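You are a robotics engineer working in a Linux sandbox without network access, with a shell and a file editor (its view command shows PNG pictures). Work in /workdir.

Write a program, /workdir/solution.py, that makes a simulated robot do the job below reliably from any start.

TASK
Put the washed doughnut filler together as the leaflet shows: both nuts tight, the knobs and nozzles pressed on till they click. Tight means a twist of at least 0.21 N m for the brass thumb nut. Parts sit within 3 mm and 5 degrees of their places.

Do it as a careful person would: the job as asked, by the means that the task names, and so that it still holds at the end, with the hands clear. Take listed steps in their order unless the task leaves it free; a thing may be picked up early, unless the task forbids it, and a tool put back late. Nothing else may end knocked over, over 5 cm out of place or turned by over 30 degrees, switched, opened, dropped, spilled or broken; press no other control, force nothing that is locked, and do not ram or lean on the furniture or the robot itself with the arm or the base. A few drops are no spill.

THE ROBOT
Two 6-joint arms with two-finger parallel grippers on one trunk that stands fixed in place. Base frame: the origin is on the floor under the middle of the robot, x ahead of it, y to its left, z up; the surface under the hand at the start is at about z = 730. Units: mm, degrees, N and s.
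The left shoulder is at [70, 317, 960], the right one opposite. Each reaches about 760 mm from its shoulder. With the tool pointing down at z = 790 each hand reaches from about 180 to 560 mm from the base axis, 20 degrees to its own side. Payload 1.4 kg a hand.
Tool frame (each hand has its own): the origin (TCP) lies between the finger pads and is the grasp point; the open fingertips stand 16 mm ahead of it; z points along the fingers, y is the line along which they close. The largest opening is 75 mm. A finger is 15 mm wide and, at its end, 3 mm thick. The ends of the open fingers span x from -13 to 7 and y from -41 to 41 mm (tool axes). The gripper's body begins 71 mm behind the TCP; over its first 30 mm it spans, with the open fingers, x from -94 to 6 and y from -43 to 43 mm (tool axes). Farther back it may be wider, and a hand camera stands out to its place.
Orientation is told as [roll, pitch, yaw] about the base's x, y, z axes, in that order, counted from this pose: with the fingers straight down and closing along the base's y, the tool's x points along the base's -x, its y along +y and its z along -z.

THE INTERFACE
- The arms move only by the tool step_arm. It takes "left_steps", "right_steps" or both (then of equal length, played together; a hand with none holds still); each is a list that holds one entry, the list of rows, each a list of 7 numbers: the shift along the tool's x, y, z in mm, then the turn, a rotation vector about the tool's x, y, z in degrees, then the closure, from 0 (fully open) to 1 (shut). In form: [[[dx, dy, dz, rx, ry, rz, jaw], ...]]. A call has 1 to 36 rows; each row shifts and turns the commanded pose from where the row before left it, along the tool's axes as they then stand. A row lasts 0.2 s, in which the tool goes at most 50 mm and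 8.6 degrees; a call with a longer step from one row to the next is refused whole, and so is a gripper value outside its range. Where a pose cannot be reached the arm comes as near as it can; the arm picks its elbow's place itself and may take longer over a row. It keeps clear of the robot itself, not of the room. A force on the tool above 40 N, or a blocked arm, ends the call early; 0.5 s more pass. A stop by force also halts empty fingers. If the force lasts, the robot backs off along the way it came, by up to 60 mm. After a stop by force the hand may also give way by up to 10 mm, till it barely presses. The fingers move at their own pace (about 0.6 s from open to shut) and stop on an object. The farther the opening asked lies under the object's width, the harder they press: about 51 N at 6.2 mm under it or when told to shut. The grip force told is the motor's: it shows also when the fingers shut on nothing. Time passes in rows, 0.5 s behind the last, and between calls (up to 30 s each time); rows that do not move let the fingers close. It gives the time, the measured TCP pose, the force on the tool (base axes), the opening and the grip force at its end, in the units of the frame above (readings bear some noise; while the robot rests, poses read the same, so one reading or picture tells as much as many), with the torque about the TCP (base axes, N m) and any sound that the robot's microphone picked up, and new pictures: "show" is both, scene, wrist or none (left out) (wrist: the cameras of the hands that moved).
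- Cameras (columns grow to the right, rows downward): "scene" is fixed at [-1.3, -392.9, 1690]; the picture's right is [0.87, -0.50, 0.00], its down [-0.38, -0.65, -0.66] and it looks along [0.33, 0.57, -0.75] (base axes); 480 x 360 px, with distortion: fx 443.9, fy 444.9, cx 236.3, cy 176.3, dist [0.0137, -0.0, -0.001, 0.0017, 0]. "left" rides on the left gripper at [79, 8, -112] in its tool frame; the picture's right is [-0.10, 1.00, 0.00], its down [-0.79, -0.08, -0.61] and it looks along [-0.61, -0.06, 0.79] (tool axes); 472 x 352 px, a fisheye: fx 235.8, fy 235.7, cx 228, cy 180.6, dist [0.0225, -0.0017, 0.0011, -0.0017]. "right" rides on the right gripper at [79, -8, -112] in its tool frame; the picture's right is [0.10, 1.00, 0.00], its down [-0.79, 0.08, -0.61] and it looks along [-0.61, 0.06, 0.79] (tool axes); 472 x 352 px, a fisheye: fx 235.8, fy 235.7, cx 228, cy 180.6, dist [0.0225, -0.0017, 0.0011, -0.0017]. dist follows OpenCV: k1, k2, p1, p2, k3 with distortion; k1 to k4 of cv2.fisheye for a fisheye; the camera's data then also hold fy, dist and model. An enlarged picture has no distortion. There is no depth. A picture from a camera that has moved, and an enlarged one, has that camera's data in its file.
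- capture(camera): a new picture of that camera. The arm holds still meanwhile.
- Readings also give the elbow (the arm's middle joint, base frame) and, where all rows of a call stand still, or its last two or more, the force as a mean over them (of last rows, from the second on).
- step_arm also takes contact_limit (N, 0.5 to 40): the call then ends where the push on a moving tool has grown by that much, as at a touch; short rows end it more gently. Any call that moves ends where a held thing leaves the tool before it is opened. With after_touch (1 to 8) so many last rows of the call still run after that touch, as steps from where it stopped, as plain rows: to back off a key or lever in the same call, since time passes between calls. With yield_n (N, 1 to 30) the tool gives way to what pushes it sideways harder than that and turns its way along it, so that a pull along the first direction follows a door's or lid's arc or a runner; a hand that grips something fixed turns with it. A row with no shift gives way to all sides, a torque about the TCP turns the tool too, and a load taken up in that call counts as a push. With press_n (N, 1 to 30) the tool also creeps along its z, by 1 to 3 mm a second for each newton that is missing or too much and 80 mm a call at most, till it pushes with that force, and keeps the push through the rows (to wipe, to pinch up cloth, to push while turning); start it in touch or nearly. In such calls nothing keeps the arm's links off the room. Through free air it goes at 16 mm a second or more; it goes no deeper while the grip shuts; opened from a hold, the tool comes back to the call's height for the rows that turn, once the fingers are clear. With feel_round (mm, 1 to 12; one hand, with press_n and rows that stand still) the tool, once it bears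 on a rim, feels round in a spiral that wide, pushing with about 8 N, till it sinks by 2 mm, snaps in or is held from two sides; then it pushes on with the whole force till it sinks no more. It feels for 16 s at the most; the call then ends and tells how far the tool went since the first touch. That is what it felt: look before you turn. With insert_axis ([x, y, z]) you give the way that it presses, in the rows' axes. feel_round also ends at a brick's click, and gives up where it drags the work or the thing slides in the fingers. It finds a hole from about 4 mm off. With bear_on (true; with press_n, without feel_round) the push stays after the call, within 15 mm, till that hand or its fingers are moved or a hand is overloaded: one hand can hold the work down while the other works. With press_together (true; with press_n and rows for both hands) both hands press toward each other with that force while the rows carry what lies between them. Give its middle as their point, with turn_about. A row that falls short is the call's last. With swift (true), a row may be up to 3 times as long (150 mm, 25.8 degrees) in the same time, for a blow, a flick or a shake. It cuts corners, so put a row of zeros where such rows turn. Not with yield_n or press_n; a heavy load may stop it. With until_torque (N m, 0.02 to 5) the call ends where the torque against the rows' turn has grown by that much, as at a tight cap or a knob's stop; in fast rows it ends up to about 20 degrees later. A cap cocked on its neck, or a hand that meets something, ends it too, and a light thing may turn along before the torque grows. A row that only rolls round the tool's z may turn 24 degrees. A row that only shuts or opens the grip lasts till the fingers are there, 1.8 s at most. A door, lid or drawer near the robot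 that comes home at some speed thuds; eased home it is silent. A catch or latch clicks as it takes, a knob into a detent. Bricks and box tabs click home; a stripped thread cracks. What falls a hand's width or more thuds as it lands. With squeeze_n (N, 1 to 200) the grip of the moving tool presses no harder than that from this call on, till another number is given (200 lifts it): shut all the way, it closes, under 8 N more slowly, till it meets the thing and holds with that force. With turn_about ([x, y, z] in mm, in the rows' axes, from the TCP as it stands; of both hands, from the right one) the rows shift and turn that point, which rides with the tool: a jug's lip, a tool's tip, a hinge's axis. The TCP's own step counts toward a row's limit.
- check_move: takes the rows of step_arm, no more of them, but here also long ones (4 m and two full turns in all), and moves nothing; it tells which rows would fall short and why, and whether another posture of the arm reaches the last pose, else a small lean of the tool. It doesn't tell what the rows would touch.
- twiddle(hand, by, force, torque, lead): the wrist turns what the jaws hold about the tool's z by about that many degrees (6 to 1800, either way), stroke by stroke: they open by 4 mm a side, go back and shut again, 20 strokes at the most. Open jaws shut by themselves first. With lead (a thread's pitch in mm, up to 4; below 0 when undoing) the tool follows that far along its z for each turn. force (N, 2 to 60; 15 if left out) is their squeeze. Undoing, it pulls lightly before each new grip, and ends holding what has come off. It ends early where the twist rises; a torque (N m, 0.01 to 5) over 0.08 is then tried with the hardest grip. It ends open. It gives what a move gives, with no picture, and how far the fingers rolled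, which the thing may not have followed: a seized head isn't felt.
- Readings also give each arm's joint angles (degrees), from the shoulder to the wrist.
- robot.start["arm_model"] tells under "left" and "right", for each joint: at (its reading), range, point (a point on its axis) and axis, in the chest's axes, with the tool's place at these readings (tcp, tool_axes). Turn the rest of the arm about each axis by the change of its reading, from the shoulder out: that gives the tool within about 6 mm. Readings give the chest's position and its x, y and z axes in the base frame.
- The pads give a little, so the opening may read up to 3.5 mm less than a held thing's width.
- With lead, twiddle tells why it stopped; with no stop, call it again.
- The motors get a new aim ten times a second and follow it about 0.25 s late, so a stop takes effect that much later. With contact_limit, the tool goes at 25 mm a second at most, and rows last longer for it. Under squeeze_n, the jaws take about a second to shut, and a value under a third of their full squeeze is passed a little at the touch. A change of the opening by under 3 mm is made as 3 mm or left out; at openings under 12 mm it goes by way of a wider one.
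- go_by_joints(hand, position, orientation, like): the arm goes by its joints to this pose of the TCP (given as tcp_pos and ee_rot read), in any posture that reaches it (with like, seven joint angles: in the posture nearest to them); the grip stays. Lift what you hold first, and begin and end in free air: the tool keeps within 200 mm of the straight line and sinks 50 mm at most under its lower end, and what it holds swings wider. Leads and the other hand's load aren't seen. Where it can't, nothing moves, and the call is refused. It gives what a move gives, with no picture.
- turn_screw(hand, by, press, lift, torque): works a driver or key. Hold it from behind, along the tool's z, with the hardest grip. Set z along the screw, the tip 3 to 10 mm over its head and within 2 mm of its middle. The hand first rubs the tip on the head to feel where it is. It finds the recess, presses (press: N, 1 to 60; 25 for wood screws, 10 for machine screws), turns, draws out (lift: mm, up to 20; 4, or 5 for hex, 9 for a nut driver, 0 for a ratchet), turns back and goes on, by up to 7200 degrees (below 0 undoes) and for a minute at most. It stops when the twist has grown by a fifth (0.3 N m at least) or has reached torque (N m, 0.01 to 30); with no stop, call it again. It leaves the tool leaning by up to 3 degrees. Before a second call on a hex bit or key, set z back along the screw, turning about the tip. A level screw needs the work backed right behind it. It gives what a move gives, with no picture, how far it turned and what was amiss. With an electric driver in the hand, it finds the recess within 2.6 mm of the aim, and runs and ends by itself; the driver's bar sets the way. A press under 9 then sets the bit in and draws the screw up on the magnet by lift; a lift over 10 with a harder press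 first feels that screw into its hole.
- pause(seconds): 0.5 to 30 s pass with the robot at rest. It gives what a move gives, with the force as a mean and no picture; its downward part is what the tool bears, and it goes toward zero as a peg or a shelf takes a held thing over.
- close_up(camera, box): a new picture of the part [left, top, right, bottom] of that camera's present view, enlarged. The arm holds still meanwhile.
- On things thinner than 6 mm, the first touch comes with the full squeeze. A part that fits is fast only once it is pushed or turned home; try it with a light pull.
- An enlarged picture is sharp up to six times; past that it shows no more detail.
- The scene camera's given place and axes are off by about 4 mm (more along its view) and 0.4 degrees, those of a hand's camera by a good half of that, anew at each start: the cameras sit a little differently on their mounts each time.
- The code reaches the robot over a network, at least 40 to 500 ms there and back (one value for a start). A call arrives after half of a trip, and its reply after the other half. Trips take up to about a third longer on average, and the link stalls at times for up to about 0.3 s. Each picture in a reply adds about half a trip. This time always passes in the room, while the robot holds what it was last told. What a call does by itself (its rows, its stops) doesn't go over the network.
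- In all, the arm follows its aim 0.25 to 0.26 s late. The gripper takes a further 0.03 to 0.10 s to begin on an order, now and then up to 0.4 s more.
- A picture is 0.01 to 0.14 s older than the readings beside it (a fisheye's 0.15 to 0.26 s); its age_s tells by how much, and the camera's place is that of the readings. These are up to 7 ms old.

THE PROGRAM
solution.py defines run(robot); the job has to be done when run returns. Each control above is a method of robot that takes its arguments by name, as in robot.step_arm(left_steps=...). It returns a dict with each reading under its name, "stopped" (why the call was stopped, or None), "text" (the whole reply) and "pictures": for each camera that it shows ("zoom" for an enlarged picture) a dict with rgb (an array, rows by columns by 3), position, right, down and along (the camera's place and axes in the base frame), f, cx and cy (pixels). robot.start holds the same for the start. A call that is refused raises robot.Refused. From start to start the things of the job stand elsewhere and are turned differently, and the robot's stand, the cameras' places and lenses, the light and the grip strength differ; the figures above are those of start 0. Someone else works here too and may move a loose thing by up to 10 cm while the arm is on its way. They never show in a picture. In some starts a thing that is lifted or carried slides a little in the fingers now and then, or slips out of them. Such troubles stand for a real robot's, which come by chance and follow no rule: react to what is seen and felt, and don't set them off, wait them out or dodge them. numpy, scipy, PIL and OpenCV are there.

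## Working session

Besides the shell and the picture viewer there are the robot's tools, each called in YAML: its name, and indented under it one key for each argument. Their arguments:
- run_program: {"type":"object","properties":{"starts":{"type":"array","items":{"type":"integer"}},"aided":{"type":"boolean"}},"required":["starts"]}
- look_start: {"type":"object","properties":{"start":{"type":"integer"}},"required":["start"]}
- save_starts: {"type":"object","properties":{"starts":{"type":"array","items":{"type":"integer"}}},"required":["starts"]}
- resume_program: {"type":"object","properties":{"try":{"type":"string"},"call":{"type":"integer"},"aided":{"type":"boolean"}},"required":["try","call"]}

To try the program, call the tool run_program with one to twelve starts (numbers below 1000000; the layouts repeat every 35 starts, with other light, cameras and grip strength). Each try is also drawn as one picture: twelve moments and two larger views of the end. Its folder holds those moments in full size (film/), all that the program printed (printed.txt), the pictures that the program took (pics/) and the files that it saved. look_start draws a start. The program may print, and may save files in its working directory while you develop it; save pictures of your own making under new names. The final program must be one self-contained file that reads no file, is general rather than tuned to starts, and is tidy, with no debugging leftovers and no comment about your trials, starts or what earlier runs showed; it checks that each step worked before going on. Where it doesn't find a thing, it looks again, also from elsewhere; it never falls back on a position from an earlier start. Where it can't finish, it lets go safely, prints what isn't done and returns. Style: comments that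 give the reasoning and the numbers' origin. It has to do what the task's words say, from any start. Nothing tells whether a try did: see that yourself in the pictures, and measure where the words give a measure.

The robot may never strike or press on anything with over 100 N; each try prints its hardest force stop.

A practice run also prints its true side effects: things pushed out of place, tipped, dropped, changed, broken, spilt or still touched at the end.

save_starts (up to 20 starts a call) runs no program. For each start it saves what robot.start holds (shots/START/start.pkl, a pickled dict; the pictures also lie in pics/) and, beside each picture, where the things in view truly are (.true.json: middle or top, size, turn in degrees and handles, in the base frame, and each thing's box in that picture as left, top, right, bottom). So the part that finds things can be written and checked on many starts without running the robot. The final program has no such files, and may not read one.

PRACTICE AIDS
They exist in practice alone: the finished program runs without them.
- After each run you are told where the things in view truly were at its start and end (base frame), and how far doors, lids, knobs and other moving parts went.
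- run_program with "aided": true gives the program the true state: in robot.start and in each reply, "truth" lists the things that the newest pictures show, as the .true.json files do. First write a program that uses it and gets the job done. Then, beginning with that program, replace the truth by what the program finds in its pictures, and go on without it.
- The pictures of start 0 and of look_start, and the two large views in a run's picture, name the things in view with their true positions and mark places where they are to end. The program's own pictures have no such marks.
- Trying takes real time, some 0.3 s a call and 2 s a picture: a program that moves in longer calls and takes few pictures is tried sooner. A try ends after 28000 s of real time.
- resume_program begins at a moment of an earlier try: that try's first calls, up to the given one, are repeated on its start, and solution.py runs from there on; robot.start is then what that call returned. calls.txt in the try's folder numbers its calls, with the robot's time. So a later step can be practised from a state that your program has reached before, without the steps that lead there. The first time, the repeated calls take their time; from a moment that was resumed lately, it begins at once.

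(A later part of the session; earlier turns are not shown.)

```bash
cd /workdir && cat src/f_arm.py src/h_grasp.py
```

```text
# ---------------------------------------------------------------------------------------------
# An arm
# ---------------------------------------------------------------------------------------------
DOWN = np.diag([-1.0, 1, -1, 1])    # the tool with its fingers straight down
# From robot.start["arm_model"]: the way to each joint, its axis, and the way on to the TCP.
LINKS = shift([(0, 0, 0), (20, 0, 0), (0, 0, 264), (245, 0, 60), (0, 0, -74), (0, 0, 0)])
AXES = np.array([Z, Y, Y, Y, X, Z])
FLANGE = shift((-44, 0, -166.3)) @ DOWN
# The joints' ranges, counted from those links, less 4 degrees for the readings' errors.
LOWEST, HIGHEST = np.array([[-140, -84, -62, -174, -84, -114], [140, 114, 81, -6, 84, 114]])
# The joints are springs (N m a degree, from the force readings), and stick till their aim leads
# by the angles of FRICTION. Sideways the tool gives some 5 mm for a newton, so it is pushed by
# leading each joint's aim by just the angle that the wanted force takes.
STIFFNESS = np.radians([80, 80, 80, 10, 10, 10])
FRICTION = np.array([0.18, 0.38, 0.28, 0.33, 0.16, 0.2])
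LEVERS = np.array([6, 7, 6, 3, 3, 1.5])    # about how far the hand moves for a degree of each joint
# A finger from its tip backward: z, how far it reaches toward -x, and how thick it is.
FINGER = np.array([(16, -8.5, 2.8), (11, -12.5, 3.7), (6, -16, 4.5), (0, -20.5, 5.5), (-7, -27, 6.7),
                   (-15, -34, 8.7), (-25, -43, 13), (-36, -56, 18), (-49, -85, 22), (-62, -92, 22)])


def finger_shape(side):
    """The outline that a finger shows its camera; y counts from the finger's inner face."""
    shape = Shape(2.5)
    inner = [(3, 0.15, 16), (-8, 0.15, 16), (-19, 0.15, 1.5), (-42, 1.6, -24.5)]
    outer = [(4.5, 2.8, 16), (5, 7.6, -12.5), (4.2, 17.3, -37)]
    for corners in np.array(inner) * [1, side, 1], np.array(outer) * [1, side, 1]:
        for a, b in zip(corners, corners[1:]):
            shape.line(a, b)
    shape.line((3.7, 0.5 * side, 16), (3.7, 2.3 * side, 16))
    return shape


def hand_spheres():
    """Spheres (x, y, z, radius) that cover the hand, each with the side to which it opens."""
    rows = []
    for z in (14.6, 10.5, 6, 1, -5, -12, -21, -32, -44, -57):
        far, thick = (np.interp(-z, -FINGER[:, 0], FINGER[:, i]) for i in (1, 2))
        r = thick / 2
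        rows += [(x, side * r, z, r, side) for side in (1, -1)
                 for x in np.linspace(far + r, 5 - r, 3 if z > 0 else 4)]
    rows += [(x, side * y, z, 2, side) for x, z in ((-85, -48), (-93, -55), (-93, -63))    # the fingers' heels
             for y in (2, 20) for side in (1, -1)]
    # Farther from the fingertips the pose is less sure, so these are 3 mm larger than the parts.
    rows += [(x, side * 24, -74, 3, side) for x in (-94, -44, 6) for side in (1, -1)]      # carriers
    rows += [(*corner, 3, 0) for corner in lattice((-94, 6), (-43, 43), (-71, -101))]      # palm
    rows += [(*middle, 23, 0) for middle in lattice((-75, -44, -13), (-24, 24), [-89])]
    rows += [(-44, 0, -125, 34, 0), (-44, 0, -166, 37, 0), (-85, 0, -120, 22, 0)]          # motors
    rows += [(85, y, -123, 21, 0) for y in (-9, 9)] + [(x, 0, -112, 14, 0) for x in (20, 48)]    # camera
    rows += [(x, y, z, 4, 0) for x, z in ((88, -102), (101, -128), (69, -119)) for y in (-26, 26)]
    return np.array(rows)


HAND = hand_spheres()
# The corners of camera, fingers and palm that the robot keeps off its own stand.
CORNERS = np.array([(x, 8 + side * 18, z) for x, z in ((88, -102), (94, -115), (101, -128), (75, -148)) for side in (1, -1)]
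                   + [(x, side * y, z) for side in (1, -1) for x, y, z in
                      ((6, 20, 16), (6, 25, -14), (6, 42, -55), (6, 43, -100), (-92, 42, -52))], float)
# Spheres that cover the forearm, and the motor that stands out ahead of the wrist.
FOREARM = np.array([(x, 0, 60.0, 45) for x in (65, 125, 185, 245)])
WRIST = np.array([(45, 0, -30, 26), (55, 0, -74, 34), *[(82, 20 * y, 20 * z - 74, 15) for y, z, _ in circle(6)]])


def joints_of(poses, shoulder):
    """Joint angles for tool poses, as the motors would read them; NaN where out of reach."""
    wrist = apply(poses, np.array([[-44, 0, -166.3]]))[..., 0, :] - shoulder
    swivel = np.degrees(np.arctan2(wrist[..., 1], wrist[..., 0]))
    axes = turn(Z, -swivel) @ poses @ DOWN
    pitch = np.arctan2(axes[..., 0, 2], axes[..., 2, 2])
    out = norm(wrist[..., :2]) - 20 + 74 * np.sin(pitch)
    up = wrist[..., 2] + 74 * np.cos(pitch)
    forearm = np.hypot(245, 60)
    cosine = (out ** 2 + up ** 2 - 264 ** 2 - forearm ** 2) / (2 * 264 * forearm)
    bend = np.arccos(np.where(np.abs(cosine) < 1, cosine, np.nan))
    lean = np.arctan2(out, up) - np.arctan2(forearm * np.sin(bend), 264 + forearm * np.cos(bend))
    elbow = bend + np.arctan2(60, 245) - np.pi / 2
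    angles = [lean, elbow, pitch - lean - elbow, np.arcsin(np.clip(-axes[..., 1, 2], -1, 1)),
              np.arctan2(axes[..., 1, 0], axes[..., 1, 1])]
    return np.stack([swivel, *np.degrees(angles)], -1)


def leeway(joints):
    """How far the joint nearest to its limit is from it; below 0 where out of reach."""
    return np.nan_to_num(np.minimum(joints - LOWEST, HIGHEST - joints).min(-1), nan=-90)


def tool_at(arm, azimuth, radius, height, tilt, yaw=0.0):
    """A pose told round the arm's shoulder: tilt leans the fingertips away from it."""
    place = shift(np.stack(np.broadcast_arrays(radius, 0, height), -1))
    return shift(arm.shoulder * [1, 1, 0]) @ turn(Z, azimuth) @ place @ turn(Y, -tilt) @ turn(Z, yaw) @ DOWN


class Mishap(Exception):
    """A step did not go as meant."""


class Arm:
    # What is left of the readings' error once the joints' offsets are known. It changes over
    # some 100 mm of travel.
    WOBBLE = (0.7, 0.7, 0.7, 0.17, 0.17, 0.17)

    def __init__(self, robot, scene, side):
        self.robot, self.scene, self.side = robot, scene, side
        self.shoulder = np.array([60.0, 300 if side == "left" else -300, 960])
        # Each joint reads up to a few degrees wrong, and the whole arm sags a little.
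        self.foot = scene.add(None, np.eye(4), (2, 2, 1, 0.7, 0.7, 0))
        self.foot.motion = shift(self.shoulder)
        self.links = []
        for axis in AXES:
            doubt = np.concatenate([[0.6] * 3, 0.25 + 1.4 * axis])
            self.links.append(scene.add(([self.foot] + self.links)[-1], np.eye(4), doubt))
        self.flange = scene.add(self.links[-1], np.eye(4), (2.5, 2.5, 2.5, 0.3, 0.3, 1.5))
        self.flange.motion = FLANGE
        self.hand = scene.add(self.flange, np.eye(4), self.WOBBLE)
        self.fingers = [Frame(self.hand, np.eye(4), None, finger_shape(side)) for side in (1, -1)]
        self.reading, self.jaw, self.load, self.clicks = None, 0.0, None, 0
        self.read(robot.start)
        self.aims, self.bias = self.joints, np.zeros(6)
        picture = robot.start["pictures"][side]
        mount = shift(picture["position"])
        mount[:3, :3] = Rotation.from_matrix(np.transpose([picture[k] for k in ("right", "down", "along")])).as_matrix()
        self.camera = scene.add(self.hand, inverse(self.reading) @ mount, (2, 2, 2, 0.25, 0.25, 0.25))
        self.lens = View(picture, self.camera, self.blinds())    # to tell what a pose would show
        self.white, self.other, self.chance = None, None, np.random.default_rng(0)
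        self.snags = np.zeros((0, 6))    # joint readings that the arm has failed to get to

    def read(self, reply):
        """Take in a reply's readings."""
        self.reply, before = reply, self.reading
        self.reading = shift(reply[self.side + "_tcp_pos"])
        angles = Rotation.from_euler("xyz", reply[self.side + "_ee_rot"], degrees=True)
        self.reading[:3, :3] = angles.as_matrix() @ DOWN[:3, :3]
        self.joints = joints_of(self.reading, self.shoulder)
        self.opening = reply[self.side + "_grip_width"]
        for link, motion in zip(self.links, LINKS @ turn(AXES, self.joints)):
            link.motion = motion
        for finger, side in zip(self.fingers, (1, -1)):
            finger.motion = shift(side * self.opening / 2 * Y)
        if before is not None:
            travel = norm(twist_between(before, self.reading, place_of(before)) * [1, 1, 1, 3, 3, 3])
            self.scene.fade(self.hand, np.exp(-travel / 150), self.WOBBLE)

    def chain(self, joints, true=True):
        """The poses of the six links and of the tool at these joint readings."""
        pose, poses = (self.foot.pose if true else self.foot.motion), []
        for i, link in enumerate(self.links):
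            pose = pose @ LINKS[i] @ turn(AXES[i], joints[..., i]) @ (link.local if true else np.eye(4))
            poses.append(pose)
        return poses + [pose @ FLANGE @ (self.flange.local @ self.hand.local if true else np.eye(4))]

    def blinds(self, open_fingers=False):
        """The corners of the hand's parts that stand in its camera's view."""
        wide = self.opening / 2 + 20
        pieces = [np.vstack([lattice((-60, 7), (-wide, 0, wide), [-56]), lattice((-60, 15), (-45, 45), (-75, -130))])]
        if not open_fingers:
            corners = np.array([(x, y, z) for z, far, thick in FINGER for x in (far, 5) for y in (0, thick)])
            pieces += [(corners + self.opening / 2 * Y) * [1, side, 1] for side in (1, -1)]
        return [apply(self.hand.pose, piece) for piece in pieces]

    def readings_for(self, poses):
        """The joint readings at which the tool truly has these poses."""
        joints = joints_of(poses, self.shoulder)
        for _ in range(2):
            joints = np.where(np.isnan(joints).any(-1, keepdims=True), (LOWEST + HIGHEST) / 2, joints)
            miss = inverse(self.chain(joints)[-1]) @ self.chain(joints, False)[-1]
            joints = joints_of(poses @ miss, self.shoulder)
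        return joints

    def spare(self, joints):
        """The leeway in degrees, or the mm left to the stand less 4, whichever is less."""
        links = self.chain(np.nan_to_num(joints), False)
        corners = gap(STAND.solids, apply(links[-1], CORNERS * [1, np.sign(self.shoulder[1]), 1]))
        wrist = gap(STAND.solids, np.stack([place_of(links[3]), place_of(links[4])], -2), 80) - 45
        # A joint's stop goes by its true angle, the robot's own limit by its reading.
        offsets = (turn_of(np.array([link.local for link in self.links])) * AXES).sum(1)
        return np.min([leeway(joints), leeway(joints + offsets), corners.min(-1) - 4, wrist.min(-1) - 4], 0)

    def first_free(self, poses):
        """The first of these poses that the arm can have, or else the one that it comes nearest to."""
        return poses[np.argmax(self.spare(self.readings_for(poses)).clip(max=1))]

    def gaps(self, joints, opening, solids, loaded=False):
        """How far each sphere of the arm, and each point of its load, is from the solids."""
        links = self.chain(joints)
        hand = HAND[:, :3] + np.multiply.outer(np.divide(opening, 2), HAND[:, 4:] * Y)
        gaps = [gap(solids, apply(links[-1], hand), 57) - HAND[:, 3]]
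        gaps += [gap(solids, apply(link, spheres[:, :3]), 65) - spheres[:, 3]
                 for link, spheres in ((links[2], FOREARM), (links[3], WRIST))]
        if loaded and self.load:
            gaps.append(gap(solids + STAND.solids, apply(links[-1] @ self.load.local, self.load.shape.hull), 22) - 2)
        return np.concatenate(gaps, -1)

    def call(self, control, **arguments):
        try:
            reply = getattr(self.robot, control)(**arguments)
        except self.robot.Refused as refusal:
            raise Mishap(f"a move was refused: {refusal}") from None
        self.read(reply)
        self.clicks += "snap" in str(reply.get("heard"))
        return reply

    def relax(self):
        """Command the pose that the arm has. That ends any push, and makes the command known."""
        self.aims, reply = self.joints, self.reply
        self.call("go_by_joints", hand=self.side, position=list(reply[self.side + "_tcp_pos"]),
                  orientation=list(reply[self.side + "_ee_rot"]))

    def play(self, aims, **options):
        """Command these joint angles, one row for each set."""
        poses = self.chain(np.array([self.aims, *aims]), False)[-1]
        steps = inverse(poses[:-1]) @ poses[1:]
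        rows = np.column_stack([place_of(steps), turn_of(steps), [self.jaw] * len(steps)])
        self.aims = aims[-1]
        for first in range(0, len(rows), 36):
            options[self.side + "_steps"] = [rows[first:first + 36].tolist()]
            reply = self.call("step_arm", **options)
            stopped = reply["stopped"] or ("out of reach" in reply["text"] and "the arm fell short")
            if stopped:
                self.relax()
            if self.load and self.opening < min(self.load.gripped - 3, 0.75 * self.load.gripped):
                part, self.load = self.load, None
                self.scene.lose(part)
                raise Mishap(f"the {part.kind.name} slipped out of the fingers")
            if stopped:
                raise Mishap(stopped)

    def grip(self, opening, squeeze=200):
        self.jaw = float(np.clip(1 - opening / 75, 0, 1))
        self.play([self.aims], squeeze_n=squeeze)

    def give(self, force, point, torque=0 * Z):
        """How far each joint's aim has to lead for a force at a point (N) and a torque (N m)."""
        links = np.array(self.chain(self.joints)[:6])
        axes = (links[:, :3, :3] @ AXES[..., None])[..., 0]
        return (np.cross(axes, point - place_of(links)) @ force / 1000 + axes @ torque) / STIFFNESS

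    def sag(self):
        """The lead that carries the arm's unbalanced weight and its load."""
        return self.bias + (self.give(self.load.kind.weight * Z, place_of(self.load.pose)) if self.load else 0)

    def steer(self, corners, pace, rest=1, **options):
        """Take the aims through these corners at `pace` mm a row, setting off and stopping gently."""
        aims = np.vstack([np.linspace(a, b, 40) for a, b in zip([self.aims, *corners], corners)])
        poses = self.chain(aims, False)[-1]
        steps = inverse(poses[:-1]) @ poses[1:]
        # A degree counts as 5 mm, which keeps a row under its limits of 50 mm and 8.6 degrees.
        way = np.cumsum([0, *np.maximum(norm(place_of(steps)), 5 * norm(turn_of(steps)))])
        count = np.arange(int(way[-1] / pace) + 3)
        speeds = np.minimum(np.minimum(count, count[::-1]) + 1, 3)
        marks = way[-1] * np.cumsum([*speeds, *[0] * rest]) / speeds.sum()
        self.play(np.transpose([np.interp(marks, way, angles) for angles in aims.T]), **options)

    def thrust(self, force, point):
        """Push for a moment. Leading the arm that far for longer would be taken for a blocked arm."""
        rise = np.linspace(0, 1, 2 + int(norm(force) / 4))    # 4 N take up to 35 mm and 7.5 degrees
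        self.play(self.aims + np.outer([*rise[1:], 1, 1, *rise[-2::-1]], self.give(force, point)))

    def follow(self, corners, pace, **options):
        """Go through these joint readings in free air. Each aim leads by the joint's friction."""
        corners, start, sag = np.array(corners), self.joints, self.sag()
        legs = np.diff([start, *corners], axis=0)
        lead, leads = (self.aims - start - sag).clip(-FRICTION / 2, FRICTION / 2), []
        for leg in legs:
            lead = np.where(np.abs(leg) > 0.1, FRICTION * np.tanh(leg / 0.25), lead)
            leads.append(lead)
        self.snags = np.vstack([self.snags, corners[-1]])    # till it has got there
        self.steer(corners + leads + sag, pace, **options)
        if np.abs(corners[-1] - self.joints).max() > 3:    # once more, from a command that is surely known
            self.relax()
            self.steer([corners[-1] + lead + sag], 12)
        miss = corners[-1] - self.joints
        if np.abs(miss).max() > 3:
            self.relax()
            raise Mishap("the arm did not get where it was sent")
        self.bias, self.snags = (self.bias + 0.2 * miss.clip(-1, 1)).clip(-1.5, 1.5), self.snags[:-1]

    def glide(self, target, pace=12):
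        """Go straight to a pose near by."""
        count = 1 + int(norm(place_of(target) - place_of(self.hand.pose)) / 15)
        joints = self.readings_for(between(self.hand.pose, target, np.linspace(0, 1, count + 1)[1:]))
        if self.spare(joints).min() < -6:
            raise Mishap("a pose is out of reach")
        self.follow(joints, pace)

    def settle(self, target, within, tries=4):
        """Glide to a pose, and again as long as the joints' friction leaves the tool off it."""
        for _ in range(tries):
            self.glide(target, 8)
            miss = twist_between(self.hand.pose, target, place_of(target))
            note("settle", miss)
            if norm(miss[:3] * [1, 1, 0.6]) < within and norm(miss[3:]) < within:
                break

    def park(self):
        """Hold the hand high up and to its own side."""
        joints = joints_of(tool_at(self, 25 * np.sign(self.shoulder[1]), 260, 1000, 4), self.shoulder)
        if np.abs(joints - self.joints).max() > 4:
            self.find_way(joints)

    def travel(self, target):
        """Go to a pose far off. Only one arm is over the bench at a time, so the two never meet."""
        joints = self.readings_for(target)
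        if self.spare(joints) < -4:
            raise Mishap("a pose is out of reach")
        self.other.park()
        self.find_way(joints)

    def find_way(self, goal):
        """Go to joint readings by way of two corners, which are bred at random till the way is short and clear."""
        ends = np.array([self.joints, goal])
        solids, opening = self.scene.solids([self.load]), max(self.opening, 75 * (1 - self.jaw))

        def room(joints):
            return np.concatenate([self.gaps(joints, opening, solids, True), self.spare(joints)[..., None] + 10], -1)

        def judge(starts, stops, shares):
            """The costs of legs, and by how much they come too near to things."""
            joints = starts[..., None, :] + shares[:, None] * (stops - starts)[..., None, :]
            gaps, from_ends = room(joints), norm((joints[..., None, :] - ends) * LEVERS)[..., None]
            # All should keep 18 mm off and must keep the least, but near an end no more than it does there.
            lack = ((at_ends + 0.15 * from_ends).min(-2).clip(max=18) - gaps).clip(0)
            fault = ((at_ends + 0.02 * from_ends - slack).min(-2).clip(max=least) - gaps).clip(0).max(-1).sum(-1)
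            return norm((stops - starts) * LEVERS) * (1 + (lack.max(-1) ** 2).mean(-1) / 4) + 300 * fault, fault

        # Leaning the shoulder back lifts the hand, and bending the elbow draws it in.
        lifts = [ends + (0, -lean, bend, lean - bend, 0, 0)
                 for lean, bend in ((0, 0), (8, 0), (18, 0), (30, 8), (42, 20), (8, -15))]
        lifts += [self.readings_for(shift(up * Z) @ self.chain(ends)[-1] @ shift(-back * Z))
                  for up, back in ((70, 0), (15, 70))]
        lifts = np.where(np.isnan(lifts).any(-1, keepdims=True), ends, lifts)
        at_ends, near_end = room(ends), np.linspace(0.2, 1, 10) ** 2
        between_corners = np.linspace(0, 1, 8 + int(norm((goal - self.joints) * LEVERS) / 25))
        # Out of a nook there is no wide way, so narrower ones are allowed by and by.
        for (least, slack), generation in itertools.product([(7, 1), (3, 2), (1, 3), (0, 5)], range(20)):
            if not generation:
                corners = lattice(lifts[:, 0], lifts[:, 1])
            corners = corners.clip(LOWEST - 2, HIGHEST + 2)
            costs, faults = np.sum(judge(ends, corners, near_end), 2) + judge(corners[:, 0], corners[:, 1], between_corners)
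            best = costs.argmin()
            length = norm(np.diff([ends[0], *corners[best], ends[1]], axis=0) * LEVERS).sum()
            if not faults[best] and (costs[best] < (1.3 + 0.3 * generation) * length + 30 or generation > 15):
                note("travel", generation + 20 * (7 - least), length, costs[best])
                return self.follow([*corners[best], ends[1]], (28 if self.load else 38) / (1 + (costs[best] > 2 * length + 30)))
            steps = np.geomspace(2, 150, 24)[:, None, None] * self.chance.normal(size=(24, 2, 6)) / LEVERS
            corners = np.concatenate([corners[[best]], corners[best] + steps * (self.chance.random((24, 2, 1)) < 0.7)])
        raise Mishap("there is no clear way")
# ---------------------------------------------------------------------------------------------
# Grasps. A part is taken with a grasp that also suits the place it goes to; if there is none,
# it is first put down somewhere else, or another way up, by either arm.
# ---------------------------------------------------------------------------------------------
BACK_OFF = 45.0   # the hand comes and goes along its fingers by this much


class Grasp:
    """The tool's pose in a part's frame, the width that it spans, and how far it opens for it."""

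    def __init__(self, pose, width, opening, cost=0.0):
        self.pose, self.width, self.opening, self.cost = pose, width, opening, cost


@functools.cache
def grasps_of(kind):
    """The fingers close across the part's length at one of its holds, at any pitch."""
    # Where on the pads the part is pinched (x, z), and the cost: the tips are for parts that lie low.
    pinches = [(-3, 8, 0), (-1, 11.5, 0.4)] + [(0, 9.5, 0)] * (kind is NUT) + [(1, 12.5, 3)] * (kind in (BALL, NUT))
    pitches = [0] if kind is BALL else range(-170, 190, 10) if kind.is_round else range(-50, 60, 10)
    if kind is NUT:
        pitches = [*pitches, *lattice((-45, -35, 35, 45), (0, 180)).sum(1)]
    if kind is NOZZLE:   # there is little room between the clamp plate and the robot's stand
        pitches = [*range(-120, -50, 10), *range(-45, 50, 15), *np.arange(50, 101, 2.5), 110, 120]
    frames = [((shift(along * Z) if kind.is_round else shift(along * Y) @ turn(Z, 90)) @ turn(Y, pitch), width, cost)
              for along, width, cost in kind.holds for pitch in pitches]
    if kind in (BARREL, NUT):   # end to end, for one that lies far away
        frames.append((turn(X, 90), kind.size[2], 2))
    grasps = [Grasp(frame @ DOWN @ shift((-x, 0, -z)), width, min(75, width + play), cost + tips + tight)
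              for frame, width, cost in frames for x, z, tips in pinches for play, tight in ((15, 0), (8, 1.5))]
    return np.array([g for g in grasps if (
        gap(kind.shape.solids, apply(g.pose, HAND[:, :3] + g.width / 2 * HAND[:, 4:] * Y), 50) > HAND[:, 3] - 0.6).all()])


# The shut fingers with the back of either one, which slopes by 9 degrees, flat on a nozzle's tip.
PRODS = [Grasp(shift(35 * Z) @ turn(X, side * 99) @ shift((5, side * 4.5, -6)), 0, 0) for side in (1, -1)]


def efforts(arm, kind, grasps, pose, way_out, solids, wanted=True, back_off=BACK_OFF):
    """What each wanted grasp costs on a part at this pose, which comes free by the shift `way_out`.

    A part looks the same in all its spins, so the best one counts; its tool pose is given too.
    """
    tools = pose @ kind.spins @ np.array([grasp.pose for grasp in grasps])[:, None]
    costs = 3 * (1 + tools[..., 2, 2])    # the fingers had best point down
    costs[(costs > 3.3) | (leeway(joints_of(tools, arm.shoulder)) < -4) | ~np.reshape(wanted, (-1, 1))] = np.inf
    openings = np.array([grasp.opening for grasp in grasps])
    for lift, back in (0, 0), (1, 0), (0, 1), (0.4, 0), (0, 0.4):
        alive = np.nonzero(np.isfinite(costs))
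        if not len(alive[0]):
            break
        stations = shift(lift * way_out) @ tools[alive] @ shift(-back * back_off * Z)
        joints = arm.readings_for(stations)
        spare, gaps = arm.spare(joints), arm.gaps(np.nan_to_num(joints), openings[alive[0]], solids)
        cost = ((7 - gaps).clip(0) ** 2).sum(1) / 120 + (15 - spare).clip(0) ** 2 / 200
        cost += 4 * np.exp(-(norm((np.nan_to_num(joints)[:, None] - arm.snags) * LEVERS) / 60) ** 2).sum(1)
        if back == 1:   # from here the camera has to see the part
            cost += 3 * ~in_sight(solids, place_of(stations @ arm.camera.local), place_of(pose))
        costs[alive] += np.where((spare < 0) | (gaps.min(1) < 0.8), np.inf, cost)
    return costs.min(1), tools[np.arange(len(grasps)), costs.argmin(1)]
```

```bash
cd /workdir && cat src/i_bench.py src/c_parts.py
```

```text
# ---------------------------------------------------------------------------------------------
# Looking round the bench
# ---------------------------------------------------------------------------------------------
class Bench:
    """What is known of the bench, and the ways of finding out more."""

    def __init__(self, robot):
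        self.scene = scene = Scene()
        self.left, self.right = (Arm(robot, scene, side) for side in ("left", "right"))
        self.left.other, self.right.other, self.body = self.right, self.left, scene.anchor
        self.deep_tray, self.flat_tray, self.leaflet, self.room = (
            scene.add(None, np.eye(4), [0] * 6, shape) for shape in (DEEP_TRAY, FLAT_TRAY, LEAFLET, ROOM))
        self.parts = [self.new_part(kind) for kind in [BALL] * 3 + [NUT] * 2 + [BARREL] * 3]
        self.trays = (self.deep_tray, DEEP_TRAY_HOLDS), (self.flat_tray, FLAT_TRAY_HOLDS)
        for tray, holds in self.trays:
            self.parts += [self.new_part(kind, tray, local) for kind, local in holds]
        self.views, self.chance = [], np.random.default_rng(0)

    def new_part(self, kind, parent=None, local=np.eye(4)):
        part = self.scene.add(parent, local, SEATED, kind.shape)
        part.kind, part.lie = kind, LEVEL
        return part

    def picture(self, arm, points=None):
        """A view from the arm's camera: the whole of it, or enlarged round these points."""
        if points is None:
            picture = arm.robot.capture(camera=arm.side)["pictures"][arm.side]
        else:
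            arm.lens.pose = arm.camera.pose
            pixels = arm.lens.project(points)
            half = np.clip(np.ptp(pixels, axis=0).max() / 2 + 15, 50, 150)
            middle = np.clip((pixels.min(0) + pixels.max(0)) / 2, half + 1, [471 - half, 351 - half])
            box = [int(v) for v in (*(middle - half), *(middle + half))]
            picture = arm.robot.close_up(camera=arm.side, box=box)["pictures"]["zoom"]
        if arm.white is None:   # the first picture, over the bench, shows how the camera sits on the hand
            view = View(picture, arm.camera, arm.blinds(True))
            self.scene.fit(arm.fingers, [view], 8, 10, self.scene.first_guess(arm.fingers, view))
            arm.white = view.white
        return View(picture, arm.camera, arm.blinds(), arm.white)

    def look(self, arm, points=None, without=()):
        """Take a picture and correct the scene by it. Gives the view."""
        scene, view = self.scene, self.picture(arm, points)
        things = [thing for thing in scene.things if thing is not self.leaflet and thing not in without]
        before = scene.save()
        guess = scene.first_guess([thing for thing in things if thing is not arm.load], view) if points is None else None
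        matched, expected = sum(scene.fit(things, [view], 6, 4 if points is None else 7, guess).values())
        note("look", arm, view, things, matched, expected)
        if matched < 0.25 * expected:   # a true match finds half of the edges or more
            scene.restore(before)
            view.pose = arm.camera.pose
        return view

    def keep(self, view):
        """Keep a view for searching."""
        self.views.append(self.scene.kept(view, self.scene.things))

    def find_fixtures(self):
        """Look down from high up, to the front and to either side, till all four are found."""
        scene, arm = self.scene, self.left
        wanted = [(self.body, (280, 540), (120, 380)), (self.deep_tray, (180, 480), (400, 640)),
                  (self.flat_tray, (240, 560), (-200, 80))]
        self.right.park()
        for azimuth, radius, tilt in ((25, 325, 3), (0, 325, 3), (-30, 325, 3), (-30, 380, 18), (-5, 380, 18),
                                      (30, 380, 18), (15, 285, 3), (-15, 285, 3), (40, 340, 8), (-40, 340, 8)):
            arm.find_way(joints_of(tool_at(arm, azimuth, radius, 990, tilt), arm.shoulder))
            was_lost = self.body not in scene.things
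            view = self.look(arm) if scene.things else self.picture(arm)
            for fixture, xs, ys in wanted:
                if fixture not in scene.things:
                    held = [part for part in self.parts if part.parent is fixture]
                    find_fixture(scene, [view], [fixture] + held, xs, ys)
            if self.body not in scene.things:
                continue
            if was_lost:
                scene.reset(self.room, self.body, np.eye(4), (5, 1, 0.3, 0, 0, 0.7))
                scene.things.append(self.room)
            self.keep(view)
            if len(self.views) >= 3 and all(fixture in scene.things for fixture, _, _ in wanted):
                x, y, _ = apply(self.body.pose, 230 * X[None])[0]    # the leaflet stands behind the filler
                find_fixture(scene, self.views, [self.leaflet], (x - 60, x + 60), (y - 140, y + 140), 0.28)
            if self.leaflet in scene.things:
                self.views = [scene.kept(view, scene.things) for view in self.views]
                return
        raise Mishap("the filler, its trays or its leaflet are not to be seen")

    def vantages(self, arm):
        """Tool poses to look from, well clear of what is known and above anything that is not."""
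        poses = tool_at(arm, *lattice(range(-60, 81, 14), range(230, 600, 70), (880, 930, 980),
                                      (-12, 8, 28), (-85, 0, 85)).T)
        joints = arm.readings_for(poses)
        clear = arm.gaps(np.nan_to_num(joints), 75, self.scene.solids([arm.load]), True).min(1) > 19
        # With the elbow bent more the arm nears the trunk, and stretched more it is less exact.
        return poses[clear & (arm.spare(joints) > 5) & (joints[:, 2] < 58) & (joints[:, 2] > -48)]

    def sights(self, arm, cameras, points, within=None):
        """How well each camera pose shows each point (within a part): 1 from 250 mm, less from farther off."""
        solids = self.scene.solids([part for part in self.parts if part.kind is BALL or part is within])
        merit = np.zeros((len(cameras), len(points)))
        for row, arm.lens.pose in zip(merit, cameras):
            row[:] = arm.lens.shows(points) * (250 / norm(points - arm.lens.eye).clip(250)) ** 2
            row[row > 0] *= in_sight(solids, points[row > 0], arm.lens.eye)
        return merit

    def places(self, step, middle=None, radius=np.inf):
        """A lattice of places on the bench, as far as the arms reach."""
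        places = apply(self.body.pose, lattice(np.arange(-220, 290, step), np.arange(-440, 520, step), [0]))
        return places if middle is None else places[norm((places - middle)[:, :2]) < radius]

    def scan(self, places, most):
        """Take the views that add most to what the kept ones show of these places."""
        arm, solids = self.left, self.scene.solids()
        points = np.column_stack([places[:, :2], floor_at(solids, places) + 12])
        points = points[gap(solids, points, 12) > 8]
        poses = self.vantages(arm)
        poses = self.chance.permutation(poses)[:300]
        merits = self.sights(arm, poses @ arm.camera.local, points).clip(max=0.6)
        need = 1.2 - self.sights(arm, np.reshape([view.pose for view in self.views], (-1, 4, 4)), points).clip(max=0.6).sum(0)
        chosen = []
        while len(chosen) < most:
            gains = (merits * need.clip(0) ** 2).sum(1)
            gains[chosen] = 0
            if gains.max() < 0.5:
                break
            chosen.append(np.argmax(gains))
            need -= merits[chosen[-1]]
        note("scan", len(points), len(chosen), (need > 0.6).mean(), (need > 1.1).mean())
        joints = list(arm.readings_for(poses[chosen])) if chosen else []
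        while joints:
            closest = joints.pop(np.argmin(norm((joints - arm.joints) * [2, 2, 2, 1, 1, 0.7])))
            with contextlib.suppress(Mishap):    # the other views will do
                arm.travel(arm.chain(closest)[-1])
                self.keep(self.look(arm))

    def go_to_see(self, *faces, within=None):
        """Go where the camera best shows one of these faces (points, normal). Gives which one."""
        arm = self.left
        self.right.park()
        poses = np.concatenate([[arm.hand.pose], self.vantages(arm)])
        cameras, merits = poses @ arm.camera.local, []
        for points, normal in faces:
            sights = points.mean(0) - place_of(cameras)
            slant, off_centre = angle(-sights, normal), angle(cameras[:, :3, 2], sights)
            # From 35 degrees off its normal, a face shows and so does how far away it is.
            merits.append(self.sights(arm, cameras, points, within).mean(1) * np.interp(slant, (52, 70), (1, 0.1))
                          * np.exp(-((slant - 35) / 50) ** 2 - (off_centre / 60) ** 2))
        worth = np.max(merits, 0) / (1 + norm(place_of(poses) - place_of(arm.hand.pose)) / 1500)
        for best in peaks(worth + 1e-6, place_of(poses), 4, 30):
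            with contextlib.suppress(Mishap):
                if best:
                    arm.travel(poses[best])
                return np.argmax(merits, 0)[best]
        raise Mishap("there is no way to a place to look from")

    def confirm(self, arm, part, doubt):
        """Look at a part from where the hand is, and fit it anew. If it is not there, it is lost."""
        scene, hull = self.scene, part.shape.hull
        views = [self.look(arm, without=[part]), self.look(arm, apply(part.pose, hull + 8 * unit(hull)), [part])]
        scene.set_down(part, part.pose, doubt)
        if doubt is SUNK:
            shifts = lattice(*[np.arange(-2, 2.1)] * 2, np.arange(-4, 6.1)) @ part.local[:3, :3].T
        else:
            shifts = lattice(*[np.linspace(-1, 1, 41) * (2 if doubt is SEATED else 16)] * 2, [0])
        if refit(scene, part, doubt, views, shifts) < PLAIN:
            scene.lose(part)
            raise Mishap(f"the {part.kind.name} is not where it was")
        return views[-1]

    def look_over(self, part, doubt):
        """Confirm a part from above. At a grazing angle, a shift along the line of sight does not show."""
        self.go_to_see((apply(part.pose, part.shape.skin), Z), within=part)
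        self.confirm(self.left, part, doubt)

    def tell_ends(self, barrel, doubt):
        """Confirm a barrel, and which way round it is: only its foot has the small hole."""
        ends = [barrel.pose @ flip @ shift(30 * Z) for flip in (np.eye(4), turn(X, 180))]
        seen = self.go_to_see(*[(apply(end, 8 * circle(5) + Z), end[:3, 2]) for end in ends])
        view = self.confirm(self.left, barrel, doubt)
        end = barrel.pose @ turn(X, 180 * seen) @ shift(30 * Z)
        tangents, slack = np.cross(Z, circle(30)) @ end[:3, :3].T, 0.7 * view.focal[0] / norm(view.eye - place_of(end))
        hole = max(view.edges_near(view.lines(apply(end, 6.9 * circle(30) + off), tangents), np.full(30, slack))[1].mean()
                   for off in lattice((-1.5, 0, 1.5), (-1.5, 0, 1.5), [0]))
        note("ends", seen, hole)
        if (hole > 0.3) != seen:    # most of its rim is found where there is one, and a tenth where there is none
            barrel.local = barrel.local @ turn(X, 180)

    def best_fit(self, part, guesses, close):
        """How a part lies, as (likeness, pose, doubt), by an enlarged view and by guesses (pose, doubt)."""
        scene, views, results = self.scene, self.views[-12:], []

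        def best_with(guesses):
            for pose, doubt in guesses:
                settle(scene, part, pose, doubt, views)
                score = settle(scene, part, part.pose, doubt, [close], 6)
                results.append((score * (0.85 if doubt in (ASKEW, LEANING) else 1), part.pose, doubt))
            return max(results, key=lambda result: result[0])

        score, pose, doubt = best_with(guesses)
        if 0.3 * PLAIN < score < 1.6 * PLAIN and part.kind is not BALL:    # it may lie otherwise than guessed
            found = find_part(scene, part, [views[-1], close], self.places(3, place_of(guesses[0][0]), 24), 2)
            score, pose, doubt = best_with(item[1:] for item in found)
        if 0.6 * PLAIN < score < 1.6 * PLAIN and part.kind is not BALL:
            found = find_near(scene, part, views + [close], pose, LEANING, self.chance)
            score, pose, doubt = best_with(item[1:] for item in found)
        if score > 0.6 * PLAIN and part.kind in (NUT, KNOB):    # or the other way round, with its rim where it is
            score, pose, doubt = best_with((pose @ shift(z * Z) @ turn(X, 180), doubt) for z in (0, 5))
        note("inspect", part, [r[0] for r in results], pose, close)
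        return score, pose, doubt

    def inspect(self, part, guesses):
        """Go close, and keep the guess (pose, doubt) that an enlarged view bears out, if any."""
        scene, arm, middle = self.scene, self.left, place_of(guesses[0][0])
        self.go_to_see((middle + 0.5 * part.kind.size.min() * np.array([X, -X, Y, -Y, Z]), Z))
        wide = self.look(arm)
        close = self.picture(arm, middle + 0.6 * part.kind.size.max() * np.vstack([np.eye(3), -np.eye(3)]))
        self.views.append(scene.kept(wide, scene.things))
        score, pose, doubt = self.best_fit(part, guesses, scene.kept(close, scene.things))
        if score > PLAIN:
            scene.set_down(part, pose, doubt)
            scene.things.append(part)
            part.lie = doubt
            if part.kind is BARREL:
                self.tell_ends(part, doubt)

    def holders(self, kind):
        """The poses of the trays' empty holders for such a part."""
        poses = [tray.pose @ local for tray, holds in self.trays for held, local in holds if held is kind]
        return [pose for pose in poses if gap(self.scene.solids(), place_of(pose)) > 0]

    def search(self, parts, places, holes):
        """Search the kept views for these parts, all of one kind, and inspect what turns up."""
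        scene = self.scene
        found = find_part(scene, parts[0], self.views, places, 20)
        for pose in holes:
            found.append((settle(scene, parts[0], pose, SUNK, self.views), parts[0].pose, SUNK))
            if found[-1][0] < 2 * PLAIN:
                found += find_near(scene, parts[0], self.views, pose, ASKEW, self.chance)
        found.sort(key=lambda item: -item[0])
        for _ in range(len(parts) + 3):
            if not parts or not found or found[0][0] < 0.08:
                break
            near = [norm(place_of(pose) - place_of(found[0][1])) < 0.8 * parts[0].kind.size.min() for _, pose, _ in found]
            with contextlib.suppress(Mishap):
                self.inspect(parts[0], [item[1:] for item, is_near in zip(found, near) if is_near][:4])
            if parts[0] in scene.things:
                self.views = [scene.kept(view, parts[:1]) for view in self.views]
                parts.pop(0)
            found = [item for item, is_near in zip(found, near) if not is_near]

    def lost(self, kind):
        return [part for part in self.parts if part.kind is kind and part not in self.scene.things]

    def find_parts(self, kinds, middle=None, radius=np.inf, holes=()):
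        """Look for the parts of these kinds whose place is not known, also in the given holes."""
        self.scan(self.places(25, middle, radius), 12)
        for view in self.views:
            view.pose = view.camera.pose
        for kind in kinds:
            if self.lost(kind):
                self.search(self.lost(kind), self.places(4, middle, radius), [*holes, *self.holders(kind)])


# ---------------------------------------------------------------------------------------------
# The kit. Sizes are the parts' own, in mm, measured in pictures; where they lie is looked up.
# The body's and the trays' origins lie on the bench, x pointing away from the robot.
# ---------------------------------------------------------------------------------------------
BENCH = 730.0
ROW = (0.0, 55.0, -55.0)     # seats, spigots, holes and pockets all come at this pitch
STUDS = (102.0, -102.0)
CRADLES = ((-93.3, 74), (-93.3, 129), (41.7, 129))
# Colours as shares of red, green and blue, with the bench as white.
GREY, RED, BRASS, BLUE = (0.33, 0.33, 0.34), (0.68, 0.16, 0.16), (0.53, 0.39, 0.08), (0.15, 0.32, 0.53)


def body_shape():
    shape = Shape()
    shape.box((-32.8, 32.8), (-120.3, 120.3), (32, 75), [75], True)    # valve block
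    shape.line((-32.8, -120, 32), (-32.8, 120, 32))
    shape.box((-38.5, 121), (-130, 130), (0, 6.3), [6.3])              # foot
    shape.box((-26, 106), (-100, 100), (6, 32))                        # red plinth
    shape.box((30, 116), (-76, 76), (30, 110))                         # hopper
    shape.box((55, 119), (-82.7, 82.7), (100, 135.5), [135.5])
    for y in ROW:   # a barrel's seat, and the spigot in front of it
        shape.ring((0, y, 75), 19.2)
        shape.lathe([(11, 32.8, 11, 37), (5, 37, 5, 51)], [(11, 37), (3.7, 52.6)],
                    shift((0, y, 50.6)) @ turn(Y, -90))
    for y in STUDS:
        shape.lathe([(3.3, 75, 3.3, 136), (4, 136, 4, 151)], [(3.4, 152)], shift(y * Y))
    return shape


def deep_tray_shape():
    shape = Shape(7)
    shape.box((-85.2, 205.3), (-87.5, 87.5), (0, 20), [0.8, 20])
    for y in ROW:
        shape.ring((-60, y, 20), 6.9)
        shape.ring((75, y, 20), 20)
    return shape


def flat_tray_shape():
    shape = Shape(7)
    shape.box((-140, 140.5), (-86.2, 154.6), (0, 11.7), [0.8, 11.7])
    for x in (-30, 30):   # rails under the plate and the bar
        shape.box((x - 4, x + 4), (-85, 28), (11, 24))
    for x, y in CRADLES:   # a rib under each nozzle's tube
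        shape.box((x - 18, x - 12), (y - 8, y + 8), (11, 16))
    return shape


def leaflet_shape():
    """The leaflet on its stand, leaning back by 30 degrees: its outline and printed grid."""
    shape, lean = Shape(12), turn(Y, 30)
    shape.box((0, 20), (-214, 214), (0, 306), frame=lean)
    lines = [((-213, z), (213, z)) for z in (3, 100, 188, 276, 305)]
    lines += [((y, low), (y, 276)) for y, low in ((213, 3), (101.5, 12), (0, 100), (-101.5, 100), (-213, 3))]
    for ends in lines:
        shape.line(*apply(lean, np.array([(0, y, z) for y, z in ends])))
    return shape


def room_shape():
    """What stands round the body, which is bolted to the bench: bench, walls, the other kit."""
    shape = Shape(12)
    shape.box((-500, 500), (-1100, 560), (-300, 0))    # the hand is not to go under its level either
    shape.line((-225, -450, 0), (-225, 520, 0))
    shape.box((-800, 500), (525, 600), (-40, 800))
    shape.box((480, 530), (-1100, 560), (-40, 800))
    shape.box((-180, 400), (-1000, -465), (0, 25))
    shape.box((-150, 400), (-1000, -480), (0, 90))
    return shape


def stand_shape():
    """The robot's own stand, in the base frame: as large as check_move takes it to be."""
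    shape = Shape()
    shape.box((-150, 167), (-440, 440), (763, 860))
    shape.lathe([(35, 860, 35, 1700)])
    for y in (300, -300):
        shape.lathe([(50, 860, 50, 930), (70, 930, 70, 1030)], frame=shift((60, y, 0)))
    return shape


# The loose parts have their origin in their middle and their z upward as they are put on.
def ball_shape():
    shape = Shape()
    shape.radius = 9.5
    shape.lathe([(6.5, -6.5, 6.5, 6.5)])
    shape.cones = []
    return shape


def barrel_shape():
    """The wall mirrors the bench and hardly shows, so most samples go to the rim and the hole."""
    shape = Shape(5, 6)
    shape.lathe([(18, -30, 18, 30)])
    for r, z, count, face in (17.9, 29.4, 24, 0), (14.3, 29.6, 40, 1), (17.9, -29.4, 24, 0), (6.9, -30, 20, -1):
        shape.ring(z * Z, r, count=count, face=face)
    return shape


def nut_shape():
    shape = Shape(3)
    shape.lathe([(14.4, -3, 14.4, 8), (8, -8, 8, -3)], [(14.4, 8), (14.4, -3), (7.5, -8)])
    for side in 1, -1:
        shape.ring(8 * side * Z, 4.4, face=side)
    return shape


def piston_shape():
    shape = Shape(4)
    shape.lathe([(13.5, -59.5, 13.5, 36), (3.7, 36, 3.7, 58)], [(13.5, 36), (2.6, 59.5), (13.5, -58.5)])
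    return shape


def knob_shape():
    shape = Shape(3)
    shape.lathe([(10.8, -12.5, 10.8, 2), (11.8, 2, 11.8, 9), (12, 9, 8, 12.5)], [(10.8, -11.2), (11.8, 9)])
    return shape


def nozzle_shape():
    shape = Shape(4)
    shape.lathe([(11, -35, 11, -13), (11, -13, 3.9, -5.2), (3.9, -5.2, 3.9, 27), (3.9, 27, 2.7, 35)],
                [(11, -34.7), (11, -19.2), (2.7, 35), (1.9, 35)])
    return shape


def slab_shape(width, length, holes):
    shape = Shape()
    shape.box((-width / 2, width / 2), (-length / 2, length / 2), (-6, 6), [-5.7, 5.7])
    for y, r in holes:
        shape.ring((0, y, 6), r, face=1)
    return shape


class Kind:
    """A sort of part: shape, colour, the poses that look the same, and the ways it can rest."""

    def __init__(self, name, shape, colour, size, weight, holds, is_round=True, lying=90):
        self.name, self.shape, self.colour, self.size = name, shape, np.array(colour), np.array(size, float)
        self.weight, self.is_round = weight, is_round     # in N
        self.holds = holds     # where along its length it may be gripped, its width there, and a cost
        # How far it is lifted straight up: out of a holder, or just off the bench.
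        self.lift = (10 if name in ("ball", "barrel", "nut") else 25) * Z
        self.spins = turn(Z, np.arange(0, 360, 15 if is_round else 180))
        if shape.radius:
            self.spins = (self.spins[:, None] @ turn(Y, [-50, -45, -40, -35, -30, -20, -10, 0, 10, 20, 30, 35, 40, 45, 50])).reshape(-1, 4, 4)
        self.rests = [np.eye(4)] if shape.radius else [np.eye(4), turn(X, 180), turn(Y, lying)]

    def height(self, pose):
        """How far the part's middle is above its lowest point."""
        up = pose[2, :3]
        if not self.shape.cones:
            return self.shape.radius or np.abs(up) @ self.size / 2
        return (np.reshape([cone[1:] for cone in self.shape.cones], (-1, 2)) @ [norm(up[:2]), -up[2]]).max()


BODY, LEAFLET, ROOM, STAND = body_shape(), leaflet_shape(), room_shape(), stand_shape()
DEEP_TRAY, FLAT_TRAY = deep_tray_shape(), flat_tray_shape()
BALL = Kind("ball", ball_shape(), RED, (19, 19, 19), 0, [(0, 19, 0)])
BARREL = Kind("barrel", barrel_shape(), GREY, (36, 36, 60), 1.8, [(16, 36, 0), (0, 36, 0.3), (-16, 36, 3)])
NUT = Kind("nut", nut_shape(), BRASS, (28, 28, 16), 0.6, [(2.5, 28, 0), (5, 28, 3), (0, 28, 3)])
PISTON = Kind("piston", piston_shape(), GREY, (27, 27, 119), 0.7, [(24, 27, 0), (0, 27, 1)])
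KNOB = Kind("knob", knob_shape(), GREY, (24, 24, 25), 0.1, [(3, 24, 0)])
NOZZLE = Kind("nozzle", nozzle_shape(), GREY, (22, 22, 70), 0.1,
              [(-22, 22, 0), (4, 7.8, 0.5), (24, 7.8, 1), (27, 7.8, 1.2), (30, 7.8, 2)],
              lying=99.8)    # on the bench it rests on its cup and its tip
PLATE = Kind("plate", slab_shape(50, 236, [(y, 14.4) for y in ROW] + [(y, 4.8) for y in STUDS]),
             GREY, (50, 236, 12), 2.5, [(0, 50, 0), (12, 50, 1), (-12, 50, 1)], False)
BAR = Kind("bar", slab_shape(26, 150, [(y, 4.8) for y in ROW]),
           RED, (26, 150, 12), 0.6, [(y, 26, abs(y) / 25) for y in (0, 14, -14, 52, -52)], False)
KINDS = [BALL, NUT, BAR, PLATE, PISTON, NOZZLE, KNOB, BARREL]    # the easiest to see come first

# What each tray is made to hold, and where.
DEEP_TRAY_HOLDS = ([(KNOB, shift((0, y, 32.5))) for y in ROW]
                   + [(PISTON, shift((165, y, 65.5))) for y in ROW])
FLAT_TRAY_HOLDS = ([(PLATE, shift((0, 0, 30)) @ turn(Z, 90)), (BAR, shift((0, -68, 30)) @ turn(Z, 90))]
                   + [(NOZZLE, shift((x, y, 20.3)) @ turn(Y, -90)) for x, y in CRADLES])
```

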